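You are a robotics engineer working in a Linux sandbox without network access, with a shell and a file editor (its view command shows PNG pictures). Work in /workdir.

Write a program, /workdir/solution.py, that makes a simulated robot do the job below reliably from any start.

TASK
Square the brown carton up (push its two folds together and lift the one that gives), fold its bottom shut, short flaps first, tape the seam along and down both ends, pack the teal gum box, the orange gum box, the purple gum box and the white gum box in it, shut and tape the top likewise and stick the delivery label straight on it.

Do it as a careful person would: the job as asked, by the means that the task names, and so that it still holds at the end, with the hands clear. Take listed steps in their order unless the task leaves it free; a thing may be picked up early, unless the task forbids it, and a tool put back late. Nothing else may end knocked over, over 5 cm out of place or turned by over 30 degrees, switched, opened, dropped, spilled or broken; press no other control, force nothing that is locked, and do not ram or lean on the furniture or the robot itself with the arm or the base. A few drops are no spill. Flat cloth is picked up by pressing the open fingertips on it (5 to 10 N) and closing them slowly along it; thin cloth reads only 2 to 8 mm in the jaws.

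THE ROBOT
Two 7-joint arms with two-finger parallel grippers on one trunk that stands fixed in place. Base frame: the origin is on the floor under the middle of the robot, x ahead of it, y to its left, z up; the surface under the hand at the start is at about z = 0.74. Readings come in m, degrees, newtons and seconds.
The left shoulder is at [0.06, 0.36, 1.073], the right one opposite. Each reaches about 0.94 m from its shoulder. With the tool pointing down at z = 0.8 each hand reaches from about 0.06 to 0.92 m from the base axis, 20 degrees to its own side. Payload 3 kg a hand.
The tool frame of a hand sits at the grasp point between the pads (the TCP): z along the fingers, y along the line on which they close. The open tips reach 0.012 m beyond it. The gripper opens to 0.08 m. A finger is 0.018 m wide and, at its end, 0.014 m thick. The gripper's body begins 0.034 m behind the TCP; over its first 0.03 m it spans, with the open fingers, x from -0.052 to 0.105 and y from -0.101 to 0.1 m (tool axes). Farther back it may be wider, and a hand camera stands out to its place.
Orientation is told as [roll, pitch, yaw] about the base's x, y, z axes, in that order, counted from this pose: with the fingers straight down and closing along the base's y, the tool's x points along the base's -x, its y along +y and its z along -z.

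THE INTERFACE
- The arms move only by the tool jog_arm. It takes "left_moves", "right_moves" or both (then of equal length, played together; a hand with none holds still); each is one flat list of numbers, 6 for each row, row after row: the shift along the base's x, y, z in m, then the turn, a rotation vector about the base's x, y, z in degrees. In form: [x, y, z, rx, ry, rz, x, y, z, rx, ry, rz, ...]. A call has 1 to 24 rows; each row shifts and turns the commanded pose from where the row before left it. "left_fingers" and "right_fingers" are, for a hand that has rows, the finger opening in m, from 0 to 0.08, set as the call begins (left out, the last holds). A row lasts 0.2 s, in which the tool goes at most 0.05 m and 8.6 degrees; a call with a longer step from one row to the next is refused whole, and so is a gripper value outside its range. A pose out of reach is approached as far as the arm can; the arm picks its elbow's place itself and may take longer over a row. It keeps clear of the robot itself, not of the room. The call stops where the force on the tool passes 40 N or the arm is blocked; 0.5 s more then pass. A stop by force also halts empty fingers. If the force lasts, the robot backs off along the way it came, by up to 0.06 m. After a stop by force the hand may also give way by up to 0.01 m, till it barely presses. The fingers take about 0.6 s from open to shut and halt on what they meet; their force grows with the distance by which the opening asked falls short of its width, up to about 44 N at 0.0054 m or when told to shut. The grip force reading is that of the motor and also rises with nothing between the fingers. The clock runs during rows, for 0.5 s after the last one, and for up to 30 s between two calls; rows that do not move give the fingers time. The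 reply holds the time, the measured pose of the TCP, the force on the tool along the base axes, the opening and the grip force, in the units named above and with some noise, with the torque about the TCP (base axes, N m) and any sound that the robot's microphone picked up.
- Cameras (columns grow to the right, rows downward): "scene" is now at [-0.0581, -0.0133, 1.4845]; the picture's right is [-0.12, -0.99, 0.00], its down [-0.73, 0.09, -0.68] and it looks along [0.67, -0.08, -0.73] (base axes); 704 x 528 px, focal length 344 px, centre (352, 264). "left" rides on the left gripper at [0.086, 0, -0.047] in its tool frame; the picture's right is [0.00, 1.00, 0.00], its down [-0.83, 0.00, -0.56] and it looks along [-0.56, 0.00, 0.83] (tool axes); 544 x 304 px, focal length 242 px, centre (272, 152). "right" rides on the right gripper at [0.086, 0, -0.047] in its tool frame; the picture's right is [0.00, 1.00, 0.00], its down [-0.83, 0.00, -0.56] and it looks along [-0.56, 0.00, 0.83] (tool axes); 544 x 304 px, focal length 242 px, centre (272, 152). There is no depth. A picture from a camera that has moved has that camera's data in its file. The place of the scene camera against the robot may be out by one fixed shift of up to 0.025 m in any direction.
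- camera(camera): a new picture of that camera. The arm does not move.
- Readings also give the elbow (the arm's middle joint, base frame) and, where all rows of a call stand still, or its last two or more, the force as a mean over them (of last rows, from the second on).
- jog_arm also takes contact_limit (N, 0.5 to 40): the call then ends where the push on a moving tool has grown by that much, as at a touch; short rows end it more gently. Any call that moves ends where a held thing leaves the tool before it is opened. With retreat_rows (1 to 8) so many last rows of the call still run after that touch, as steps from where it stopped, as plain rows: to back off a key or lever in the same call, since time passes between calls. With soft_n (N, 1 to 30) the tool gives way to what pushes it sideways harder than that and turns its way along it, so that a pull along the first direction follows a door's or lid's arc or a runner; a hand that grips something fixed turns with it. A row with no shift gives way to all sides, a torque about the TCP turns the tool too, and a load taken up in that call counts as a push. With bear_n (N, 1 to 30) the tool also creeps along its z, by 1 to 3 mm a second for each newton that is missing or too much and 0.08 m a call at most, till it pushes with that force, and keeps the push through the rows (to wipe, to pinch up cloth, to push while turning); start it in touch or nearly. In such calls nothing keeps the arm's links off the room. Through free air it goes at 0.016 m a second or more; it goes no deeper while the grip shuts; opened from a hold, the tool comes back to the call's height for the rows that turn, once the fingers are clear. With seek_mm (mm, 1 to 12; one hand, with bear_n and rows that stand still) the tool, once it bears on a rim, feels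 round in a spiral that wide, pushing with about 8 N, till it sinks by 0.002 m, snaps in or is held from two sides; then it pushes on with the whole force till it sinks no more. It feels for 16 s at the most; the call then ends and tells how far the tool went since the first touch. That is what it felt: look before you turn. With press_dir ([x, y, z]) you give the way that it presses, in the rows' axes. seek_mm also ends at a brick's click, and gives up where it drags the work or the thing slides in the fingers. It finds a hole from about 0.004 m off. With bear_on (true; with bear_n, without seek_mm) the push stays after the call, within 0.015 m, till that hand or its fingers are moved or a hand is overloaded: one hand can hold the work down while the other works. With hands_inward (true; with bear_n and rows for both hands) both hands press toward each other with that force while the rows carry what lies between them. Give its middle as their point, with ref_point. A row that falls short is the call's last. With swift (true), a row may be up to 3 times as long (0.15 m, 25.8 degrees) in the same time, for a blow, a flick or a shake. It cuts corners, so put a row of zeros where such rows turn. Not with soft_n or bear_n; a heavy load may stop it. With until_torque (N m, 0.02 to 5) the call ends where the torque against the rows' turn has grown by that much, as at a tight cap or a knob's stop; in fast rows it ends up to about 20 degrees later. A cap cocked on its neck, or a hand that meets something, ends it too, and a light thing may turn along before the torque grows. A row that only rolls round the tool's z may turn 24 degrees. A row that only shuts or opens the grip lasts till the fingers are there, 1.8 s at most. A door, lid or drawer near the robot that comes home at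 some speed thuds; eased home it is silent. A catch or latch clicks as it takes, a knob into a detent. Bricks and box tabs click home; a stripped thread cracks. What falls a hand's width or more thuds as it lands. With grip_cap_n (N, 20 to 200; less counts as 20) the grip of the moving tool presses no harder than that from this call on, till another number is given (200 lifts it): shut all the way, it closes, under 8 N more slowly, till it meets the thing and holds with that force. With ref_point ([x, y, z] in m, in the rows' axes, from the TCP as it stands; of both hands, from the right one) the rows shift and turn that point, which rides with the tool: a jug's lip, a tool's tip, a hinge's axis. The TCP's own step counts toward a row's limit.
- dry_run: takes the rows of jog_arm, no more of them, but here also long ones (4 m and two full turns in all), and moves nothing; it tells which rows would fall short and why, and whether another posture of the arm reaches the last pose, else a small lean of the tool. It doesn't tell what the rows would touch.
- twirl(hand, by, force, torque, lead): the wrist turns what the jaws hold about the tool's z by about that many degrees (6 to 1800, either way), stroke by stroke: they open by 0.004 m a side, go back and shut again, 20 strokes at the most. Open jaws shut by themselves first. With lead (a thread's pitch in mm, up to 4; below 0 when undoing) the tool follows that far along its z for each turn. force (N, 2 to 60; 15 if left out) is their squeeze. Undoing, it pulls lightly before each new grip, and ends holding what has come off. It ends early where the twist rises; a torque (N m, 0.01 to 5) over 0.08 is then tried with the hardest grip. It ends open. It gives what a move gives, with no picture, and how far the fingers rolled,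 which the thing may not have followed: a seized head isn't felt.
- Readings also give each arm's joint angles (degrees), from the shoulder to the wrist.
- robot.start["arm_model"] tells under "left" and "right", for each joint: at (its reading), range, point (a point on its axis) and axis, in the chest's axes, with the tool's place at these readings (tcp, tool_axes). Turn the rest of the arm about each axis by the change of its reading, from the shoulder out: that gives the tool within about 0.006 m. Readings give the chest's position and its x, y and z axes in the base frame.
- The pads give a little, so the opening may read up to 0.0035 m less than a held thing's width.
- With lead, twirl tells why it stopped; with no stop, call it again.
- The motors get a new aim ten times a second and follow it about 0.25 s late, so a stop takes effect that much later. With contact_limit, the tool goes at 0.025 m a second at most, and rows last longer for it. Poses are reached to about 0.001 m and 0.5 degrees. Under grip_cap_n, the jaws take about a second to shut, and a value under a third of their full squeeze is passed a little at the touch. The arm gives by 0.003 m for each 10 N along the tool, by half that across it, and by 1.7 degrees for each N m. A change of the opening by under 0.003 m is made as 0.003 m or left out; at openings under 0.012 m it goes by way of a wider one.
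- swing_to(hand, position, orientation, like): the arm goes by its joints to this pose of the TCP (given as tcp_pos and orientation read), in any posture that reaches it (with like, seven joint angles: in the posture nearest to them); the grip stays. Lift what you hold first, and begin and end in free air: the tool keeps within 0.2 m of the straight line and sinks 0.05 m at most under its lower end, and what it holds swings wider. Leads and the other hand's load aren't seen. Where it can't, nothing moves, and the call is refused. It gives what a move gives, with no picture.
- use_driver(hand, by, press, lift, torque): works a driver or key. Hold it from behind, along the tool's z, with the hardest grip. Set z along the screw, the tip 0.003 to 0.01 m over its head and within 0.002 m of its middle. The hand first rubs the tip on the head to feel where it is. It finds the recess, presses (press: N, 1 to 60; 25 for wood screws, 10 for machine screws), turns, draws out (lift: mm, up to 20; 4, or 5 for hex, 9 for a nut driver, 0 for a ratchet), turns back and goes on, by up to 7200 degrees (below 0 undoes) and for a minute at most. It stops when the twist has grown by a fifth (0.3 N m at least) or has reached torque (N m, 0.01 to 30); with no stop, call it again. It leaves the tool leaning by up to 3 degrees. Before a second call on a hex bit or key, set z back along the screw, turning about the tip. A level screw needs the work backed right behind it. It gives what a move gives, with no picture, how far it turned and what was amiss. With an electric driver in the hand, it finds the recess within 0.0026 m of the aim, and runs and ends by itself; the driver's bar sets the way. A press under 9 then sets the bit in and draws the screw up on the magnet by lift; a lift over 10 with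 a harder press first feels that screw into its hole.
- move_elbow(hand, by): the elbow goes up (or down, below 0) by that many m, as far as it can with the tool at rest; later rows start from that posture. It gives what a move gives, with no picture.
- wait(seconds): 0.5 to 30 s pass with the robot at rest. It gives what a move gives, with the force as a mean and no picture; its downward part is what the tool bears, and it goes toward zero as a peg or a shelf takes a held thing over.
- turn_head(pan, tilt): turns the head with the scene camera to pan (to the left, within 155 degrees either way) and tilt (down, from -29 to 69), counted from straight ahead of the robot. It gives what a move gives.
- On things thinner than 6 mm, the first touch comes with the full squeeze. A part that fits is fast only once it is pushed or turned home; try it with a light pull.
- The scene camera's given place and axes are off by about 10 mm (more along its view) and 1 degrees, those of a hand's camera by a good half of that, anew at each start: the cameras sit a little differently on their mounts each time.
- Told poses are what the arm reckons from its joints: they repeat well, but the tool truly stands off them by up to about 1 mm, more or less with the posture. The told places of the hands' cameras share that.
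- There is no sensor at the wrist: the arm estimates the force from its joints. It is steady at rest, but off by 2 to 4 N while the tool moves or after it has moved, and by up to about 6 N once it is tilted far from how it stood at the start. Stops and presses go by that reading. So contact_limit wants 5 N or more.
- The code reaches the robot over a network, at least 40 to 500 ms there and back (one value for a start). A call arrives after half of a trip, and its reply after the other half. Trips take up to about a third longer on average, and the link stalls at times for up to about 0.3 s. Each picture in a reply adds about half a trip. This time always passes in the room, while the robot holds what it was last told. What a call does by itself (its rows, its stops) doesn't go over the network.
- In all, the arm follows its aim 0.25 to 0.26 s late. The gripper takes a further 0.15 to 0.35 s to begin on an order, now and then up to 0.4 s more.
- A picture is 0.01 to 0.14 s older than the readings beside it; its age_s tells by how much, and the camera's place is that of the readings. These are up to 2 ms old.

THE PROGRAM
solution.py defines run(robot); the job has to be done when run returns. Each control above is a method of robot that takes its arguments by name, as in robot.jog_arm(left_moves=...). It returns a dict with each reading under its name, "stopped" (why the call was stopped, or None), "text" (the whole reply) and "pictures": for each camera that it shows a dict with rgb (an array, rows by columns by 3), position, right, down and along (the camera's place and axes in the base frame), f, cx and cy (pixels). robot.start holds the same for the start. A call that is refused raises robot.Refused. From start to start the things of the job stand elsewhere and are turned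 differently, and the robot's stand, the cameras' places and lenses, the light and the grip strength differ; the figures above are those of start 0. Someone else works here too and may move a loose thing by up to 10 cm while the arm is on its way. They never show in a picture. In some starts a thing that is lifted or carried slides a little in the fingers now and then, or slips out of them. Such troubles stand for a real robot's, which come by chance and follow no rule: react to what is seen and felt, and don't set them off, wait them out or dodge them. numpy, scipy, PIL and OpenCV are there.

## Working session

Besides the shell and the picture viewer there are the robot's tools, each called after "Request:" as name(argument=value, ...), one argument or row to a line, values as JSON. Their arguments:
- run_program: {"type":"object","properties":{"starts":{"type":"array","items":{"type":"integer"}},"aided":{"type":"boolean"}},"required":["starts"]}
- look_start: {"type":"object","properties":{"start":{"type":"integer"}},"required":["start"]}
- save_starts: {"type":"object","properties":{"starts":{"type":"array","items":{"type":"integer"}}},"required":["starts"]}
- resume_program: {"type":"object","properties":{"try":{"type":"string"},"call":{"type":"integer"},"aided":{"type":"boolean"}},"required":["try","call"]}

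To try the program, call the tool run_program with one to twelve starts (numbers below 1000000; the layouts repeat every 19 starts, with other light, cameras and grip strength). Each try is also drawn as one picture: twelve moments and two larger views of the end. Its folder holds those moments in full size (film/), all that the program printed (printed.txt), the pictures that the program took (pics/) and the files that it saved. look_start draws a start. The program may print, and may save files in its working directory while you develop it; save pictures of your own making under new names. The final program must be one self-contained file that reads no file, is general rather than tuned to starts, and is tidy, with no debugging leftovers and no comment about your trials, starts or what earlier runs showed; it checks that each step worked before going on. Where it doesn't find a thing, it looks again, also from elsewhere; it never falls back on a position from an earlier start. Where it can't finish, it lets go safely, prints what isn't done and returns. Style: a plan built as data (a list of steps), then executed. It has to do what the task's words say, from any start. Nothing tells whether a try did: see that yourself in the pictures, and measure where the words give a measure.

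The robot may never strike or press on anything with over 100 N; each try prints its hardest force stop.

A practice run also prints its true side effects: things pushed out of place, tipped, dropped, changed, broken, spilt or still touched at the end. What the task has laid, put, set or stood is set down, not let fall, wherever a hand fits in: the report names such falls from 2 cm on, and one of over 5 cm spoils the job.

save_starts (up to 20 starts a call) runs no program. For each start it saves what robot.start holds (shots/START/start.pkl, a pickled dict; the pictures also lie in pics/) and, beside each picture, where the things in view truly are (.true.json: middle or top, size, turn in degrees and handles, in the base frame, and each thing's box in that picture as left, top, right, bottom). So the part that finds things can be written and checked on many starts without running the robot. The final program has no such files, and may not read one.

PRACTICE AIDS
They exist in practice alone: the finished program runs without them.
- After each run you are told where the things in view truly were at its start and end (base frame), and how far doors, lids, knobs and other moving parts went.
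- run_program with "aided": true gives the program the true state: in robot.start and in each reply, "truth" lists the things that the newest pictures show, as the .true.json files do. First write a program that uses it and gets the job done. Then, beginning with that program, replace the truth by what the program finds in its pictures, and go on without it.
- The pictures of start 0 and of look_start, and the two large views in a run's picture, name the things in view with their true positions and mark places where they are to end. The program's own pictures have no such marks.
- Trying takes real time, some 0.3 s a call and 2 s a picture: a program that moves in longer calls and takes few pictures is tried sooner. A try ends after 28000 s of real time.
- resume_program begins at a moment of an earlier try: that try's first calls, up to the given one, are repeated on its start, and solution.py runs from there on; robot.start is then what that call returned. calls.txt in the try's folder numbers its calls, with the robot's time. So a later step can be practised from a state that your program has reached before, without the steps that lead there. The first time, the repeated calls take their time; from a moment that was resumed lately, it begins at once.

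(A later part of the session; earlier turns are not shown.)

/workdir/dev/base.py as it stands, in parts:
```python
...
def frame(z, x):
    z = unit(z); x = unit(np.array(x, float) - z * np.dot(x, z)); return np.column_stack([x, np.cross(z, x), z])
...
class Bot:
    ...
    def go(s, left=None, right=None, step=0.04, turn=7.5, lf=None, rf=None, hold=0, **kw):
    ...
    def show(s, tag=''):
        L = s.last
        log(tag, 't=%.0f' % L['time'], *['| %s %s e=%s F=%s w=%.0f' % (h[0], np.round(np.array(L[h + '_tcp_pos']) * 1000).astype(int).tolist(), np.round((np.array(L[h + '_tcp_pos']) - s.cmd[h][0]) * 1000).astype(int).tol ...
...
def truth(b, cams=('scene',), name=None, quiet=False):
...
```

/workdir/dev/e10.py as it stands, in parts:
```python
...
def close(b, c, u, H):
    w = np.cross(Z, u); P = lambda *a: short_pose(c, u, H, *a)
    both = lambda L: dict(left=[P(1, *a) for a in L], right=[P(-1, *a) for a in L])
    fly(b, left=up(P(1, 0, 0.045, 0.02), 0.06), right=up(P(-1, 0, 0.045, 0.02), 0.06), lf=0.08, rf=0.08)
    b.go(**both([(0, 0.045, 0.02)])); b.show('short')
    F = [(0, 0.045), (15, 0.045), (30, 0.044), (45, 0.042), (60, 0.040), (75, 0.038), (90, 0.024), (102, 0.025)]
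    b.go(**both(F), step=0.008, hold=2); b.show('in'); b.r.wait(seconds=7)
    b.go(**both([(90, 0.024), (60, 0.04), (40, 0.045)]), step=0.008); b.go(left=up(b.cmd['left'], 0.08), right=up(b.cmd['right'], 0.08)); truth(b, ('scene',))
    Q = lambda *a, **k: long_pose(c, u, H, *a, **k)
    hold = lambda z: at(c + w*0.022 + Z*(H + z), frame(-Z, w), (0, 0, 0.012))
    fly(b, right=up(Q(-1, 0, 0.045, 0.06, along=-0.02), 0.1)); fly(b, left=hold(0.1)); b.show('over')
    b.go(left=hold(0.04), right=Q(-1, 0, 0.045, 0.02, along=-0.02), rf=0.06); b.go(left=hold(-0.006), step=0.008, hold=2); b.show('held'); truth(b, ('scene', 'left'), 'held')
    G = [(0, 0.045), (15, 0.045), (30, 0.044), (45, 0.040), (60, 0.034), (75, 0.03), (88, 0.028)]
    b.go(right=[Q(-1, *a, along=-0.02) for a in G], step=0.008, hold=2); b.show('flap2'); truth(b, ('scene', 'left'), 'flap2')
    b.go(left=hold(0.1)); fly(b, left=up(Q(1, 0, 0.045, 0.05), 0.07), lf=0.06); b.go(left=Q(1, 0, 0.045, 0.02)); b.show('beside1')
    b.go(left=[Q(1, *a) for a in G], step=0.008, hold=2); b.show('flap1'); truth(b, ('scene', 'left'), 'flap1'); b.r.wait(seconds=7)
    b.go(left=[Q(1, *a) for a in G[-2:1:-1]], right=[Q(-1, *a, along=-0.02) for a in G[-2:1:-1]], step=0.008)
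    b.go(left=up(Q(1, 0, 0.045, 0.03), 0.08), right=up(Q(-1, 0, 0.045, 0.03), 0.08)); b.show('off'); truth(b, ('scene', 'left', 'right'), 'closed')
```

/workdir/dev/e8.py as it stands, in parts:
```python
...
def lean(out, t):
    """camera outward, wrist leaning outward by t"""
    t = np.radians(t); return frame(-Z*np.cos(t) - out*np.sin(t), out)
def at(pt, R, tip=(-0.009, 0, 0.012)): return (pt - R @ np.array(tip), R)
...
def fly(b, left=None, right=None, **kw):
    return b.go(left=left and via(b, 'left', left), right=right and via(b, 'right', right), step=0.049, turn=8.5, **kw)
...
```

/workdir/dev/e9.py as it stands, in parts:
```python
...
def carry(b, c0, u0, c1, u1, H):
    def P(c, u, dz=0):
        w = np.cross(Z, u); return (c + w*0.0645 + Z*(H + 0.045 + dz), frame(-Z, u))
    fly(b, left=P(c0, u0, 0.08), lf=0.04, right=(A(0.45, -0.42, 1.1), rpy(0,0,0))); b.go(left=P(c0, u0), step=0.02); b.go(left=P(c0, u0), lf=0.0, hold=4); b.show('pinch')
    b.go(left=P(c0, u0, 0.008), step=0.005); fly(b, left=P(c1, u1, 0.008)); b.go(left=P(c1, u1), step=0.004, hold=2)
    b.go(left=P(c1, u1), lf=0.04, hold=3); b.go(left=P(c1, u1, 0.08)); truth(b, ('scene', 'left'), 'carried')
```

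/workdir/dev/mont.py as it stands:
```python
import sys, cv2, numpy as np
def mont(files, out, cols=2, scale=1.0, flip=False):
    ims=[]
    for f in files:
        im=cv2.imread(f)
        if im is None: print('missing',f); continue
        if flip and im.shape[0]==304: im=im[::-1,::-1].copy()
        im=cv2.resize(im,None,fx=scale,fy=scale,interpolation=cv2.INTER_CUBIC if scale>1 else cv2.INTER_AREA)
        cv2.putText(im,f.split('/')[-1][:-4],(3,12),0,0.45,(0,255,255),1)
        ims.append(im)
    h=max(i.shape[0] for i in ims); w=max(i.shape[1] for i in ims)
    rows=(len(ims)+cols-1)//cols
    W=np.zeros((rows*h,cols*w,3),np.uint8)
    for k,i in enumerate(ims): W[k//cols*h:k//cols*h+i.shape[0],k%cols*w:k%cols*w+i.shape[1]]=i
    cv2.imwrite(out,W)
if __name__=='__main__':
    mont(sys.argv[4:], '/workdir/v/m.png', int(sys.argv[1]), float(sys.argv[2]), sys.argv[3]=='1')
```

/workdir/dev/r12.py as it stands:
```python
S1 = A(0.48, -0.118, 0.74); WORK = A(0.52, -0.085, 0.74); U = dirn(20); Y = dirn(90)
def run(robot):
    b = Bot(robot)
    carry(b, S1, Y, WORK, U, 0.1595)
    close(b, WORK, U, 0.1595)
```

Request:
resume_program(
  try="016_start12",
  call=31,
  aided=true,
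)

```text
start 12: the program ran to its end; ended at 130 s after 38 calls; force stops 3, the hardest at 54 N; side effects: none; picture: runs/019_start12/film.png
truly, at the start (base frame, m): brown carton middle [0.502, -0.188, 0.742], turned -103.0 degrees; teal gum box middle [0.551, 0.181, 0.758], turned -148.0 degrees; brown carton inside top [0.462, -0.178, 0.806], turned -103.0 degrees; orange gum box middle [0.712, -0.143, 0.758], turned 179.0 degrees; purple gum box middle [0.425, 0.114, 0.758], turned -144.0 degrees; white gum box middle [0.624, 0.057, 0.758], turned -74.0 degrees; delivery label middle [0.799, 0.067, 0.815], turned -87.0 degrees; brown carton front top flap middle [0.58, -0.206, 0.742], turned to 0.0 degrees (shut 90.0, open 0.0); brown carton left top flap middle [0.584, -0.174, 0.748], turned to 0.0 degrees (shut 90.0, open 0.0); brown carton back top flap middle [0.552, -0.328, 0.75], turned to 0.0 degrees (shut 90.0, open 0.0); brown carton left wall middle [0.51, -0.156, 0.748], turned to 2.0 degrees (shut 90.0, open 0.0); brown carton back wall middle [0.474, -0.309, 0.75], turned to 178.0 degrees (shut 90.0, open 0.0); brown carton left bottom flap middle [0.436, -0.139, 0.748], turned to 0.0 degrees (shut 90.0, open 0.0); brown carton front bottom flap middle [0.425, -0.17, 0.742], turned to 0.0 degrees (shut 90.0, open 0.0); brown carton back bottom flap middle [0.396, -0.291, 0.75], turned to 0.0 degrees (shut 90.0, open 0.0); white lead middle [0.591, 0.28, 0.743]
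truly, at the end (base frame, m): brown carton middle [0.493, -0.003, 0.851], turned -161.0 degrees; teal gum box middle [0.551, 0.181, 0.758], turned -148.0 degrees; brown carton inside top [0.514, -0.064, 0.894], turned -161.0 degrees; purple gum box middle [0.425, 0.114, 0.758], turned -144.0 degrees; white gum box middle [0.624, 0.057, 0.758], turned -74.0 degrees; delivery label middle [0.799, 0.067, 0.815], turned -87.0 degrees; brown carton front bottom flap middle [0.493, -0.004, 0.932], turned to 1.5 degrees (shut 90.0, open 0.0); brown carton back bottom flap middle [0.534, -0.122, 0.931], turned to 5.4 degrees (shut 90.0, open 0.0); brown carton right bottom flap middle [0.447, -0.087, 0.914], turned to 55.1 degrees (shut 90.0, open 0.0); brown carton left bottom flap middle [0.581, -0.041, 0.914], turned to 55.0 degrees (shut 90.0, open 0.0); brown carton back wall middle [0.535, -0.125, 0.851], turned to 90.1 degrees (shut 90.0, open 0.0); brown carton right wall middle [0.422, -0.096, 0.851], turned to 89.9 degrees (shut 90.0, open 0.0); brown carton left wall middle [0.605, -0.032, 0.851], turned to 89.9 degrees (shut 90.0, open 0.0); brown carton front top flap middle [0.493, -0.004, 0.771], turned to 2.3 degrees (shut 90.0, open 0.0); brown carton right top flap middle [0.422, -0.096, 0.775], turned to 0.0 degrees (shut 90.0, open 0.0); brown carton left top flap middle [0.605, -0.032, 0.775], turned to -0.0 degrees (shut 90.0, open 0.0)
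truly, parts that move: brown carton front top flap turns from 90 (shut) to 0 (open) degrees: 0 at the start, 0 to 18.9 on the way, 2.3 at the end; brown carton left top flap turns from 90 (shut) to 0 (open) degrees: 0 at the start, 0 to 0 on the way, -0 at the end; brown carton back top flap turns from 90 (shut) to 0 (open) degrees: 0 at the start, -7.1 to 2.1 on the way, 1.3 at the end; brown carton left wall turns from 90 (shut) to 0 (open) degrees: 2 at the start, 2 to 89.9 on the way, 89.9 at the end; brown carton back wall turns from 90 (shut) to 0 (open) degrees: 178 at the start, 90.1 to 178 on the way, 90.1 at the end; brown carton left bottom flap turns from 90 (shut) to 0 (open) degrees: 0 at the start, 0 to 93.9 on the way, 55 at the end; brown carton front bottom flap turns from 90 (shut) to 0 (open) degrees: 0 at the start, -1.5 to 5.5 on the way, 1.5 at the end; brown carton back bottom flap turns from 90 (shut) to 0 (open) degrees: 0 at the start, -1.5 to 9.5 on the way, 5.4 at the end
```

```bash
cd /workdir && dev/L | sed -E 's/ tilt 90//'; d=runs/$(ls runs | sort -n | tail -1); tail -1 $d/calls.txt; python3 dev/mont.py 3 0.75 1 $d/held_scene.png $d/flap2_scene.png $d/closed_scene.png
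```

```text
019_start12 13:34:13
pinch t=68 | l [416,-117,945] e=[0,1,0] F=[-2,0,0] w=3 | r [451,-420,1101] e=[1,0,1] F=[0,-1,-1] w=40
   T carried C[0.497,-0.023,0.851] yaw -160.0 bw=96.1 lw=83.9 rw=83.9
short t=81 | l [684,-24,941] e=[0,1,0] F=[0,1,-1] w=80 | r [357,-145,942] e=[1,0,1] F=[0,0,0] w=80
in t=85 | l [627,-46,899] e=[0,0,3] F=[-1,0,7] w=80 | r [416,-124,899] e=[3,0,4] F=[1,1,6] w=80
   T  C[0.501,-0.02,0.851] yaw -160.0 bbf=-1.5 bw=93.6 fbf=-1.5 lbf=54.7 lw=86.4 rbf=54.3 rw=86.4
over t=104 | l [513,-63,1011] e=[0,1,-1] F=[1,0,-1] w=80 | r [551,-225,1044] e=[1,0,0] F=[0,-1,2] w=80
held t=107 | l [513,-64,908] e=[1,0,3] F=[0,0,6] w=80 | r [537,-187,944] e=[1,0,0] F=[0,-1,0] w=60
   T held C[0.502,-0.02,0.851] yaw -160.0 bbf=-1.5 bw=93.1 fbf=-1.5 lbf=91.7 lw=86.9 rbf=91.9 rw=86.9
flap2 t=112 | l [512,-60,908] e=[0,4,2] F=[-5,10,6] w=80 | r [522,-138,924] e=[6,-7,7] F=[7,-15,17] w=60
   T flap2 C[0.494,0.002,0.848] yaw -160.0 tilt 89 bbf=7.7 btf=-7.1 bw=92.7 fbf=-1.5 ftf=18.9 lbf=90.5 lw=87.3 rbf=90.5 rw=87.3
STOPPED stopped in row 2 (left hand): the force on the tool passed its limit at 40 N (the readings are from after the 
beside1 t=117 | l [484,21,970] e=[0,0,0] F=[-1,1,1] w=60 | r [516,-131,917] e=[1,0,0] F=[0,-1,2] w=60
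STOPPED stopped in row 4 (left hand): the force on the tool passed its limit at 54 N (the readings are from after the 
flap1 t=118 | l [489,11,968] e=[0,0,0] F=[-1,4,2] w=60 | r [520,-138,917] e=[5,-7,1] F=[2,-4,0] w=60
   T flap1 C[0.489,0.004,0.852] yaw -161.0 bbf=5.4 btf=1.7 bw=90.1 fbf=5.5 ftf=3.0 lbf=55.0 lw=89.9 rbf=55.6 rw=89.9
STOPPED stopped in row 4 (left hand): the force on the tool passed its limit at 50 N (the readings are from after the 
off t=129 | l [482,20,1022] e=[0,0,-2] F=[0,0,-1] w=60 | r [558,-188,1023] e=[0,2,-1] F=[0,0,0] w=60
   T closed C[0.493,-0.003,0.851] yaw -161.0 bbf=5.4 btf=1.3 bw=90.1 fbf=1.5 ftf=2.3 lbf=55.0 lw=89.9 rbf=55.1 rw=89.9
69 129.5 s camera
```

View /workdir/v/m.png

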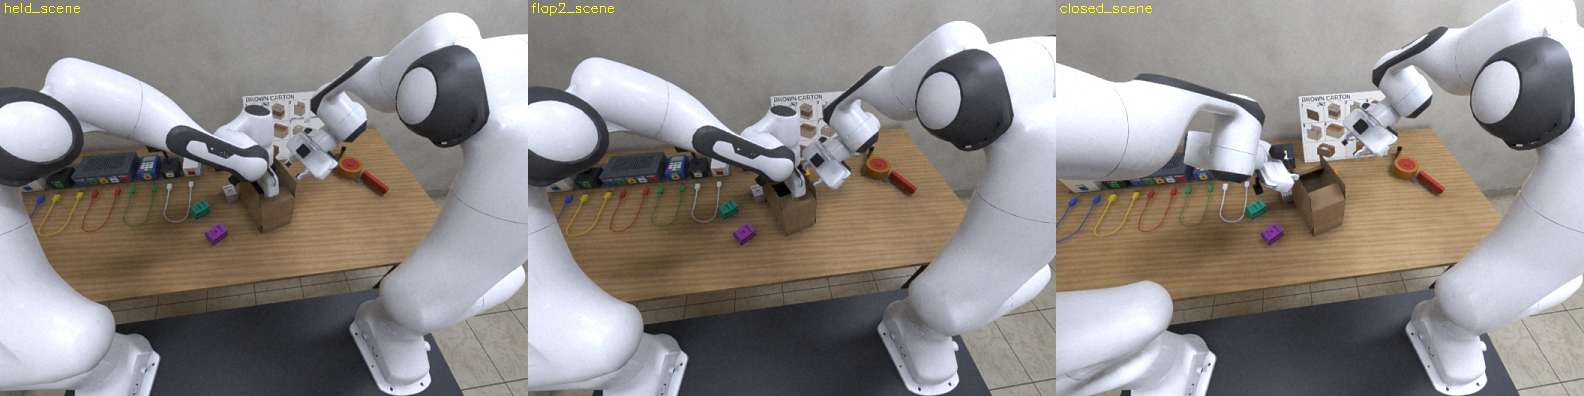

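```bash
cd /workdir/dev; python3 - <<'EOF'
s=open('e10.py').read()
s=s.replace("at(c + w*0.022 + Z*(H + z), frame(-Z, w), (0, 0, 0.012))","at(c + w*0.018 + Z*(H + z), lean(w, 10), (0, 0, 0.012))")
s=s.replace("b.go(right=[Q(-1, *a, along=-0.02) for a in G], step=0.008, hold=2); b.show('flap2'); truth(b, ('scene', 'left'), 'flap2')",
"for k in (0, 2, 4): b.go(right=[Q(-1, *a, along=-0.02) for a in G[k + (k > 0):k + 3]], step=0.008, hold=2); b.show('flap2'); truth(b, ('scene', 'left'), 'flap2')")
open('e10.py','w').write(s)
s=open('e9.py').read()
s=s.replace("b.go(left=P(c0, u0, 0.008), step=0.005); fly(b, left=P(c1, u1, 0.008)); b.go(left=P(c1, u1), step=0.004, hold=2)","b.go(left=P(c0, u0, 0.025), step=0.01); fly(b, left=P(c1, u1, 0.025)); b.go(left=P(c1, u1), step=0.006, hold=2)")
open('e9.py','w').write(s)
EOF
cat base.py e8.py e9.py e10.py r12.py > ../solution.py
```

```text
(no output)
```

Request:
resume_program(
  try="016_start12",
  call=31,
  aided=true,
)

```text
start 12: the program ran to its end; ended at 132 s after 44 calls; force stops 3, the hardest at 54 N; side effects: none; picture: runs/020_start12/film.png
truly, at the start (base frame, m): brown carton middle [0.502, -0.188, 0.742], turned -103.0 degrees; teal gum box middle [0.551, 0.181, 0.758], turned -148.0 degrees; brown carton inside top [0.462, -0.178, 0.806], turned -103.0 degrees; orange gum box middle [0.712, -0.143, 0.758], turned 179.0 degrees; purple gum box middle [0.425, 0.114, 0.758], turned -144.0 degrees; white gum box middle [0.624, 0.057, 0.758], turned -74.0 degrees; delivery label middle [0.799, 0.067, 0.815], turned -87.0 degrees; brown carton front top flap middle [0.58, -0.206, 0.742], turned to 0.0 degrees (shut 90.0, open 0.0); brown carton left top flap middle [0.584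, -0.174, 0.748], turned to 0.0 degrees (shut 90.0, open 0.0); brown carton back top flap middle [0.552, -0.328, 0.75], turned to 0.0 degrees (shut 90.0, open 0.0); brown carton left wall middle [0.51, -0.156, 0.748], turned to 2.0 degrees (shut 90.0, open 0.0); brown carton back wall middle [0.474, -0.309, 0.75], turned to 178.0 degrees (shut 90.0, open 0.0); brown carton left bottom flap middle [0.436, -0.139, 0.748], turned to 0.0 degrees (shut 90.0, open 0.0); brown carton front bottom flap middle [0.425, -0.17, 0.742], turned to 0.0 degrees (shut 90.0, open 0.0); brown carton back bottom flap middle [0.396, -0.291, 0.75], turned to 0.0 degrees (shut 90.0, open 0.0); white lead middle [0.591, 0.28, 0.743]
truly, at the end (base frame, m): brown carton middle [0.499, -0.023, 0.851], turned -160.0 degrees; teal gum box middle [0.551, 0.181, 0.758], turned -148.0 degrees; brown carton inside top [0.521, -0.083, 0.894], turned -160.0 degrees; purple gum box middle [0.425, 0.114, 0.758], turned -144.0 degrees; white gum box middle [0.625, 0.065, 0.758], turned -82.0 degrees; delivery label middle [0.799, 0.067, 0.815], turned -87.0 degrees; brown carton front bottom flap middle [0.499, -0.023, 0.932], turned to 1.1 degrees (shut 90.0, open 0.0); brown carton back bottom flap middle [0.541, -0.14, 0.931], turned to 7.8 degrees (shut 90.0, open 0.0); brown carton right bottom flap middle [0.457, -0.107, 0.909], turned to 65.8 degrees (shut 90.0, open 0.0); brown carton left bottom flap middle [0.584, -0.06, 0.909], turned to 65.7 degrees (shut 90.0, open 0.0); brown carton back wall middle [0.543, -0.144, 0.851], turned to 90.1 degrees (shut 90.0, open 0.0); brown carton right wall middle [0.43, -0.117, 0.851], turned to 89.9 degrees (shut 90.0, open 0.0); brown carton left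 wall middle [0.612, -0.05, 0.851], turned to 89.9 degrees (shut 90.0, open 0.0); brown carton front top flap middle [0.499, -0.023, 0.771], turned to -0.0 degrees (shut 90.0, open 0.0); brown carton right top flap middle [0.43, -0.116, 0.775], turned to 0.0 degrees (shut 90.0, open 0.0); brown carton left top flap middle [0.612, -0.05, 0.775], turned to 0.1 degrees (shut 90.0, open 0.0)
truly, parts that move: brown carton front top flap turns from 90 (shut) to 0 (open) degrees: 0 at the start, -1.4 to 12.5 on the way, -0 at the end; brown carton left top flap turns from 90 (shut) to 0 (open) degrees: 0 at the start, 0 to 0.1 on the way, 0.1 at the end; brown carton back top flap turns from 90 (shut) to 0 (open) degrees: 0 at the start, -1.6 to 6.9 on the way, 4.5 at the end; brown carton left wall turns from 90 (shut) to 0 (open) degrees: 2 at the start, 2 to 89.9 on the way, 89.9 at the end; brown carton back wall turns from 90 (shut) to 0 (open) degrees: 178 at the start, 90.1 to 178 on the way, 90.1 at the end; brown carton left bottom flap turns from 90 (shut) to 0 (open) degrees: 0 at the start, 0 to 94.6 on the way, 65.7 at the end; brown carton front bottom flap turns from 90 (shut) to 0 (open) degrees: 0 at the start, -1.2 to 7.7 on the way, 1.1 at the end; brown carton back bottom flap turns from 90 (shut) to 0 (open) degrees: 0 at the start, -0.2 to 34.7 on the way, 7.8 at the end
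```

```bash
cd /workdir && dev/L | sed -E 's/ tilt 90//'; d=runs/$(ls runs | sort -n | tail -1); tail -1 $d/calls.txt; python3 dev/mont.py 3 0.75 1 $d/flap2_scene.png $d/flap1_scene.png $d/closed_scene.png
```

```text
020_start12 13:37:40
pinch t=68 | l [416,-117,945] e=[0,1,0] F=[-2,0,0] w=3 | r [451,-420,1101] e=[1,0,1] F=[0,-1,-1] w=40
   T carried C[0.497,-0.024,0.851] yaw -160.0 bw=96.1 lw=83.9 rw=83.9
short t=82 | l [684,-25,941] e=[0,1,0] F=[0,-1,0] w=80 | r [357,-145,942] e=[1,0,1] F=[-1,0,2] w=80
in t=86 | l [626,-46,899] e=[0,0,4] F=[-2,0,7] w=80 | r [416,-124,900] e=[3,0,4] F=[-1,1,6] w=80
   T  C[0.5,-0.021,0.851] yaw -160.0 bw=93.1 lbf=54.7 lw=86.9 rbf=54.1 rw=86.9
over t=104 | l [513,-65,1010] e=[0,1,-1] F=[0,0,1] w=80 | r [551,-224,1044] e=[1,0,-1] F=[0,-2,3] w=80
held t=108 | l [514,-65,907] e=[0,1,2] F=[-2,0,6] w=80 | r [536,-187,944] e=[0,0,0] F=[0,-1,-1] w=60
   T held C[0.509,-0.018,0.851] yaw -161.0 bw=93.1 lbf=94.1 lw=86.9 rbf=95.6 rw=86.9
flap2 t=110 | l [513,-64,906] e=[0,2,1] F=[-3,4,5] w=80 | r [524,-150,941] e=[3,-3,2] F=[2,-10,7] w=60
   T flap2 C[0.509,-0.017,0.851] yaw -160.0 bbf=19.9 bw=93.0 ftf=1.8 lbf=94.6 lw=87.0 rbf=96.3 rw=87.0
flap2 t=113 | l [514,-64,906] e=[1,2,1] F=[-1,3,4] w=80 | r [518,-132,937] e=[3,-2,4] F=[3,-6,10] w=60
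   T flap2 C[0.505,-0.006,0.851] yaw -160.0 bbf=31.1 bw=93.0 ftf=10.7 lbf=94.6 lw=87.0 rbf=96.4 rw=87.0
flap2 t=114 | l [514,-64,906] e=[0,2,1] F=[-1,4,4] w=80 | r [520,-133,926] e=[4,-3,9] F=[2,-8,22] w=60
   T flap2 C[0.504,-0.004,0.85] yaw -160.0 tilt 89 bbf=34.7 btf=-1.6 bw=93.1 ftf=12.5 lbf=94.0 lw=86.9 rbf=95.6 rw=86.9
STOPPED stopped in row 2 (left hand): the force on the tool passed its limit at 54 N (the readings are from after the 
beside1 t=119 | l [485,14,966] e=[0,0,0] F=[-1,1,1] w=60 | r [520,-135,917] e=[5,-4,0] F=[2,-3,1] w=60
STOPPED stopped in row 7 (left hand): the force on the tool passed its limit at 44 N (the readings are from after the 
flap1 t=121 | l [491,-1,948] e=[0,0,0] F=[-4,4,2] w=60 | r [526,-151,917] e=[10,-20,0] F=[1,-5,-1] w=60
   T flap1 C[0.501,-0.007,0.853] yaw -161.0 tilt 91 bbf=7.8 btf=5.2 bw=90.1 fbf=7.7 ftf=-1.4 lbf=65.6 lw=89.9 rbf=65.8 rw=89.9
STOPPED stopped in row 5 (left hand): the force on the tool passed its limit at 48 N (the readings are from after the 
off t=132 | l [482,20,1023] e=[0,0,-1] F=[0,0,-1] w=60 | r [557,-187,1024] e=[-1,3,0] F=[0,0,0] w=60
   T closed C[0.499,-0.023,0.851] yaw -160.0 bbf=7.8 btf=4.5 bw=90.1 fbf=1.1 lbf=65.7 lw=89.9 rbf=65.8 rw=89.9
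75 132.1 s camera
```

```bash
cd /workdir; wc -l dev/*.py; cat dev/base.py
```

```text
   84 dev/base.py
   33 dev/e1.py
   26 dev/e10.py
   27 dev/e2.py
   16 dev/e3.py
   19 dev/e4.py
   39 dev/e5.py
   28 dev/e6.py
   27 dev/e7.py
   75 dev/e8.py
   34 dev/e9.py
   49 dev/fake.py
   33 dev/g1.py
   32 dev/g2.py
   19 dev/g3.py
   20 dev/g4.py
   16 dev/geo.py
   32 dev/kin.py
   17 dev/mont.py
   15 dev/r10.py
   30 dev/r11.py
    5 dev/r12.py
   10 dev/r8.py
   11 dev/r9.py
   12 dev/t1.py
   15 dev/t2.py
   11 dev/t3.py
   11 dev/t4.py
  746 total
import numpy as np, cv2, json, pickle
from scipy.spatial.transform import Rotation as Rot
R0 = np.diag([-1.0, 1.0, -1.0])
def A(*a): return np.array(a, float)
def rpy(r, p, y): return Rot.from_euler('xyz', [r, p, y], degrees=True).as_matrix() @ R0
def to_rpy(R): return Rot.from_matrix(R @ R0.T).as_euler('xyz', degrees=True)
def rot(axis, deg):
    axis = np.array(axis, float); return Rot.from_rotvec(axis / np.linalg.norm(axis) * np.radians(deg)).as_matrix()
def unit(v): v = np.array(v, float); return v / np.linalg.norm(v)
def frame(z, x):
    z = unit(z); x = unit(np.array(x, float) - z * np.dot(x, z)); return np.column_stack([x, np.cross(z, x), z])
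np.set_printoptions(precision=4, suppress=True, linewidth=160)
def log(*a):
    with open('log.txt', 'a') as f: print(*a, file=f)
class Bot:
    def __init__(s, robot):
        s.r = robot; s.last = robot.start; s.cmd = {h: s.pose(h) for h in ('left', 'right')}
    def pose(s, h):
        return np.array(s.last[h + '_tcp_pos']), rpy(*s.last[h + '_orientation'])
    def rows(s, h, pts, step=0.04, turn=7.5):
        p, R = s.cmd[h]; segs = []
        for q, Q in pts:
            q = p if q is None else np.array(q, float); Q = R if Q is None else Q
            rv = Rot.from_matrix(Q @ R.T).as_rotvec(degrees=True)
            n = max(1, int(np.ceil(max(np.linalg.norm(q - p) / step, np.linalg.norm(rv) / turn))))
            segs.append((np.r_[q - p, rv], n)); p, R = q, Q
        return segs
    def go(s, left=None, right=None, step=0.04, turn=7.5, lf=None, rf=None, hold=0, **kw):
        segs = {h: s.rows(h, pts if isinstance(pts, list) else [pts], step, turn) for h, pts in (('left', left), ('right', right)) if pts is not None}
        out = {h: [] for h in segs}
        for i in range(max(len(v) for v in segs.values())):
            n = max(v[i][1] for v in segs.values() if i < len(v))
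            for h, v in segs.items():
                out[h] += [v[i][0] / n if i < len(v) else np.zeros(6)] * n
        for h in out: out[h] += [np.zeros(6)] * hold
        N = len(next(iter(out.values())))
        for k in range(0, N, 24):
            a = {h + '_moves': [float(x) for x in np.ravel(v[k:k + 24])] for h, v in out.items()}
            if lf is not None: a['left_fingers'] = lf
            if rf is not None: a['right_fingers'] = rf
            s.last = s.r.jog_arm(**a, **kw)
            for h, v in out.items():
                p, R = s.cmd[h]
                for r in v[k:k + 24]: p = p + r[:3]; R = Rot.from_rotvec(r[3:], degrees=True).as_matrix() @ R
                s.cmd[h] = (p, R)
                if 'bear_n' in kw or 'soft_n' in kw or (h + ' hand out of reach') in s.last['text']: s.cmd[h] = s.pose(h)
            for l in s.last['text'].split('\n'):
                if 'out of reach' in l or 'sound' in l: log('  !', l[:200])
            if s.last['stopped']:
                for h in out: s.cmd[h] = s.pose(h)
                if 'changed by as much' not in s.last['stopped']: log('STOPPED', s.last['stopped'][:110])
                break
        return s.last
    def show(s, tag=''):
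        L = s.last
        log(tag, 't=%.0f' % L['time'], *['| %s %s e=%s F=%s w=%.0f' % (h[0], np.round(np.array(L[h + '_tcp_pos']) * 1000).astype(int).tolist(), np.round((np.array(L[h + '_tcp_pos']) - s.cmd[h][0]) * 1000).astype(int).tolist(), np.round(L[h + '_contact_force']).astype(int).tolist(), L[h + '_opening'] * 1000) for h in ('left', 'right')])
    def pic(s, cam, name=None):
        r = s.r.camera(camera=cam); P = r['pictures'][cam]
        s.truth = r.get('truth')
        if name: pickle.dump((P, s.truth), open(name + '.pkl', 'wb')); cv2.imwrite(name + '.png', P['rgb'][..., ::-1])
        return P
def cam_pose(eye, target, up=(0, 0, 1), flip=False):
    """tool pose that puts the hand camera at eye looking at target; image down is towards up (natural pose)"""
    al = unit(np.array(target, float) - eye); dn = unit(np.array(up, float) - al * np.dot(up, al))
    if flip: dn = -dn
    C = np.column_stack([np.cross(dn, al), dn, al])
    T = np.column_stack([[0, 1, 0], [-0.8272, 0, -0.5619], [-0.5619, 0, 0.8272]])
    R = Rot.from_matrix(C @ T.T).as_matrix()
    return np.array(eye, float) - R @ A(0.086, 0, -0.047), R
Z = A(0, 0, 1)
def truth(b, cams=('scene',), name=None, quiet=False):
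    T = {}
    for c in cams:
        b.pic(c, name and name + '_' + c)
        for t in b.truth or []: T[t['name']] = t
    if not quiet:
        s = []
        for n, t in T.items():
            if 'carton' in n:
                n = n.replace('brown carton', '').strip() or 'C'
                n = ''.join(w[0] for w in n.split())
                s.append('%s=%s' % (n, t['now']) if 'now' in t else '%s%s yaw %s tilt %s' % (n, t.get('centre', t.get('top')), t.get('yaw'), t.get('tilt')))
        log('   T', name or '', ' '.join(sorted(s)))
    return T
```

```bash
cd /workdir; cat dev/e8.py dev/e9.py dev/r9.py
```

```text
def dirn(a): return A(np.cos(np.radians(a)), np.sin(np.radians(a)), 0)
def lean(out, t):
    """camera outward, wrist leaning outward by t"""
    t = np.radians(t); return frame(-Z*np.cos(t) - out*np.sin(t), out)
def at(pt, R, tip=(-0.009, 0, 0.012)): return (pt - R @ np.array(tip), R)
def split(h, R):
    ax = np.cross(-Z, R[:, 2]); s = np.linalg.norm(ax); tilt = ax / s * np.arctan2(s, -R[2, 2]) if s > 1e-6 else np.zeros(3)
    U = Rot.from_rotvec(-tilt).as_matrix() @ R
    yaw = np.degrees(np.arctan2(-U[1, 0], -U[0, 0])); mid = 60 if h == 'right' else -60
    return tilt, (yaw - mid + 180) % 360 - 180 + mid
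def via(b, h, goal, n=6):
    (p, R), (q, Q) = b.cmd[h], goal; (t0, y0), (t1, y1) = split(h, R), split(h, Q)
    return [(p + (q - p)*f, Rot.from_rotvec(t0 + (t1 - t0)*f).as_matrix() @ rpy(0, 0, y0 + (y1 - y0)*f)) for f in np.arange(1, n + 1)/n]
def fly(b, left=None, right=None, **kw):
    return b.go(left=left and via(b, 'left', left), right=right and via(b, 'right', right), step=0.049, turn=8.5, **kw)
def up(pose, dz): return (pose[0] + Z*dz, pose[1])
def turned(pose, pivot, Q, to=None): return ((pivot if to is None else to) + Q @ (pose[0] - pivot), Q @ pose[1])
def square(b, c, ex):
    L = lambda x, z, t=15: at(c + ex*x + Z*z, lean(-ex, t))
    Rr = lambda x, z, t=15: at(c + ex*x + Z*z, lean(ex, t))
    def arc(th, r=0.0, dx=0.0, t=15):
        a = np.radians(th); return Rr(0.095 + dx + (0.125 - r)*np.cos(a), 0.0045 + (0.125 - r)*np.sin(a), t)
    fly(b, left=L(-0.11, 0.15), right=Rr(0.235, 0.15), lf=0.05, rf=0.05)
    b.go(left=L(-0.11, 0.025), right=Rr(0.235, 0.025))
    b.go(left=L(-0.11, 0.0048), right=Rr(0.235, 0.0087), step=0.005)
    b.go(left=L(-0.089, 0.0048), right=Rr(0.215, 0.0087), step=0.004); b.show()
    b.go(right=[arc(th, 0.003, -0.003) for th in (8, 14, 20)], step=0.005); b.show('20')
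    b.go(right=[arc(th, 0.003, -0.003) for th in (30, 40)], step=0.008); b.show('40')
    b.go(right=[arc(th, 0.002, -0.003) for th in (50, 60, 70)], left=[L(-0.09, 0.0062, 21), L(-0.09, 0.0078, 27), L(-0.09, 0.009, 32)], step=0.008)
    b.go(right=[arc(th, r, -0.002) for th, r in ((76, 0.004), (82, 0.007))], step=0.008); b.show('82')
    b.go(left=[L(-0.11, 0.012, 32), L(-0.22, 0.10, 32)], step=0.02)
    for th, r in ((90, 0.006), (100, 0.005), (110, 0.004), (120, 0.003), (130, 0.002), (135, 0.002), (130, 0.002), (120, 0.002), (110, 0.002), (100, 0.002), (90, 0.002)):
        b.go(right=arc(th, r, -0.002), step=0.008, hold=2); b.show('th=%d' % th)

    b.go(right=arc(90, -0.05), step=0.01)
    return truth(b, ('scene',), 'sq')
def roll(b, u0, grip, centre, u1, to, sign, r0, half=0.099):
    """hug the end walls at grip, turn by 90 deg about u"""
    H = {h: turned(at(grip + u0*s*half, lean(u0*s, 45)), grip, rot(u0, -sign*r0)) for h, s in (('left', 1), ('right', -1))}
    off = lambda P, u, d, dz=0: dict(left=(P['left'][0] + u*d + Z*dz, P['left'][1]), right=(P['right'][0] - u*d + Z*dz, P['right'][1]))
    fly(b, **off(H, u0, 0.04, 0.12), lf=0.04, rf=0.04); b.go(**off(H, u0, 0.02)); b.show('beside')
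    b.go(**off(H, u0, -0.004), step=0.005, hold=2); b.show('hug')
    H = off(H, u0, -0.004); yaw = np.degrees(np.arctan2(np.cross(u0, u1)[2], u0 @ u1))
    path = {h: [up(H[h], 0.02)] + [turned(H[h], centre, rot(Z, yaw*f) @ rot(u0, sign*90*f), centre + (to - centre)*f + Z*(0.02 + 0.03*np.sin(np.pi*f))) for f in np.arange(1, 13)/12] for h in H}
    b.go(**path, step=0.02, turn=6); b.show('turned')
    E = {h: up(path[h][-1], -0.02) for h in H}
    b.go(**E, step=0.005, hold=2); b.show('down'); truth(b, ('scene',), 'rolled')
    b.go(**off(E, u1, 0.03), step=0.01); b.go(**off(E, u1, 0.05, 0.12))
def short_flaps(b, c, u, H, top=135):
    w = np.cross(Z, u)
    def P(s, al, rho, out=0.0):
        n = u*s; a = np.radians(al); t = np.radians(12)
        R = frame(-Z*np.cos(t) - n*np.sin(t), w); inward = -np.sign(R[:, 1] @ n)
        pt = c + n*(0.097 + out) + Z*(H - 0.004) + rho*(-n*np.sin(a) + Z*np.cos(a)) + 0.002*(n*np.cos(a) + Z*np.sin(a))
        return at(pt, R, (0, inward*(0.054 if al < 78 else 0.040), 0.012))
    both = lambda L: dict(left=[P(1, *a) for a in L], right=[P(-1, *a) for a in L])
    fly(b, left=up(P(1, 0, 0.045, 0.025), 0.06), right=up(P(-1, 0, 0.045, 0.025), 0.06), lf=0.08, rf=0.08)
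    b.go(**both([(0, 0.045, 0.025)])); b.show('short')
    for L in ([(0, 0.045), (15, 0.045), (30, 0.044), (45, 0.042)], [(60, 0.040), (75, 0.038), (90, 0.024)], [(105, 0.025), (120, 0.026)], [(top, 0.028)]):
        b.go(**both(L), step=0.008, hold=2); b.show('short %d' % L[-1][0]); truth(b, ('scene', 'left'), 's%d' % L[-1][0])
    b.go(**both([(110, 0.025), (80, 0.025)]), step=0.006); b.go(left=up(b.cmd['left'], 0.1), right=up(b.cmd['right'], 0.1))
    truth(b, ('scene', 'left', 'right'), 'short')
def long_flaps(b, c, u, H):
    w = np.cross(Z, u)
    def P(s, al, rho, out=0.0):
        n = w*s; a = np.radians(al)
        return at(c + n*(0.0645 + out) + Z*H + rho*(-n*np.sin(a) + Z*np.cos(a)) + 0.002*(n*np.cos(a) + Z*np.sin(a)), lean(n, 40), (-0.009 if al < 50 else 0.009, 0, 0.012))
    both = lambda L: dict(left=[P(1, *a) for a in L], right=[P(-1, *a) for a in L])
    fly(b, left=up(P(1, 0, 0.045, 0.04), 0.09), right=up(P(-1, 0, 0.045, 0.04), 0.09), lf=0.05, rf=0.05)
    b.go(**both([(0, 0.045, 0.02)])); b.show('long')
    for L in ([(0, 0.045), (15, 0.045), (30, 0.044), (45, 0.042)], [(60, 0.026), (75, 0.026)], [(92, 0.026)]):
        b.go(**both(L), step=0.008, hold=2); b.show('long %d' % L[-1][0]); truth(b, ('scene', 'left'), 'l%d' % L[-1][0])
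    b.go(**both([(60, 0.03), (30, 0.04, 0.02)]), step=0.008); b.go(left=up(b.cmd['left'], 0.1), right=up(b.cmd['right'], 0.1))
    truth(b, ('scene', 'left', 'right'), 'long')
WORK = A(0.48, -0.16, 0.74); U = dirn(40)
def gun_R(d, lean_):
    """gun axes, travelling along d, handle leaning along d by lean_"""
    gz = np.cross(Z, d); gx = rot(gz, lean_) @ -Z
    return np.column_stack([gx, np.cross(gz, gx), gz])
ROLLER = A(0.1415, -0.0505, 0.0); GRIP = A(-0.045, -0.0186, 0.0); GT = lean(A(-1,0,0), 0)
def gtool(rc, Rg): return (rc + Rg @ (GRIP - ROLLER), Rg @ GT)
def hug(b, u0, grip, Q, to, r0=0, ln=60, half=0.099, lift=0.03):
    """hug the end walls at grip, turn by rotvec Q about grip, which goes to `to`"""
    H = {h: turned(at(grip + u0*s*half, lean(-u0*s, -ln), (0.009, 0, 0.012)), grip, rot(u0, -r0)) for h, s in (('left', 1), ('right', -1))}
    off = lambda P, u, d, dz=0: dict(left=(P['left'][0] + u*d + Z*dz, P['left'][1]), right=(P['right'][0] - u*d + Z*dz, P['right'][1]))
    fly(b, **off(H, u0, 0.04, 0.12), lf=0.04, rf=0.04); b.go(**off(H, u0, 0.02)); b.show('beside')
    b.go(**off(H, u0, -0.004), step=0.005, hold=2); b.show('hug')
    H = off(H, u0, -0.004); M = lambda f: Q(f)
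    path = {h: [up(H[h], 0.015)] + [turned(H[h], grip, M(f), grip + (to - grip)*f + Z*(0.015 + lift*np.sin(np.pi*f))) for f in np.arange(1, 13)/12] for h in H}
    b.go(**path, step=0.02, turn=8); b.show('turned')
    E = {h: up(path[h][-1], -0.015) for h in H}; u1 = M(1) @ u0
    b.go(**E, step=0.005, hold=2); b.show('down')
    b.go(**off(E, u1, 0.03), step=0.01); b.go(**off(E, u1, 0.06, 0.1)); b.go(**{h: (None, rot(u1, -90) @ E[h][1]) for h in E}); truth(b, ('scene',), 'hugged')
def hold_pose(c, d, H, s, t=15):
    return at(c + d*s + Z*H, lean(d, t))
def tape_path(c, d, H, s0=-0.099, s1=0.099, drop=0.05, l0=-25, l1=52):
    r = 0.012; P = []
    for z in (-drop, -drop/2, 0): P.append((s0 - r, z, l0, A(1, 0)))
    for a in (30, 60, 90): P.append((s0 - r*np.cos(np.radians(a)), r*np.sin(np.radians(a)), l0, A(np.cos(np.radians(a)), -np.sin(np.radians(a)))))
    for f in np.arange(1, 11)/10: P.append((s0 + (s1 - s0)*f, r, l0 + (l1 - l0)*max(0, (f - 0.3)/0.7), A(0, -1)))
    for a in (30, 60, 90): P.append((s1 + r*np.sin(np.radians(a)), r*np.cos(np.radians(a)), l1, A(-np.sin(np.radians(a)), -np.cos(np.radians(a)))))
    for z in (-drop/2, -drop): P.append((s1 + r, z, l1, A(-1, 0)))
    return lambda i, press=(0.004, 0.003): gtool(c + d*(P[i][0] + P[i][3][0]*press[0]) + Z*(H + P[i][1] + P[i][3][1]*press[1]), gun_R(d, P[i][2]))
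def carry(b, c0, u0, c1, u1, H):
    def P(c, u, dz=0):
        w = np.cross(Z, u); return (c + w*0.0645 + Z*(H + 0.045 + dz), frame(-Z, u))
    fly(b, left=P(c0, u0, 0.08), lf=0.04, right=(A(0.45, -0.42, 1.1), rpy(0,0,0))); b.go(left=P(c0, u0), step=0.02); b.go(left=P(c0, u0), lf=0.0, hold=4); b.show('pinch')
    b.go(left=P(c0, u0, 0.025), step=0.01); fly(b, left=P(c1, u1, 0.025)); b.go(left=P(c1, u1), step=0.006, hold=2)
    b.go(left=P(c1, u1), lf=0.04, hold=3); b.go(left=P(c1, u1, 0.08)); truth(b, ('scene', 'left'), 'carried')
S1 = A(0.48, -0.12, 0.74); WORK = A(0.52, -0.12, 0.74); U = dirn(20); Y = dirn(90)
def run(robot):
    b = Bot(robot)
    T = {t['name']: t for t in robot.start['truth']}
    c = A(*T['brown carton']['centre']); c[2] = 0.74; ex = dirn(T['brown carton']['yaw'])
    T = square(b, c, ex)
    c = A(*T['brown carton']['centre']); c[2] = 0.74; ya = T['brown carton']['yaw']; ex = dirn(ya)
    hug(b, -ex, c + Z*0.0665, lambda f: rot(Z, (-90 - ya)*f) @ rot(-ex, 90*f), S1 + Z*0.1115, 35)
    short_flaps(b, S1, Y, 0.1595)
    carry(b, S1, Y, WORK, U, 0.1595)
    long_flaps(b, WORK, U, 0.1595)
```

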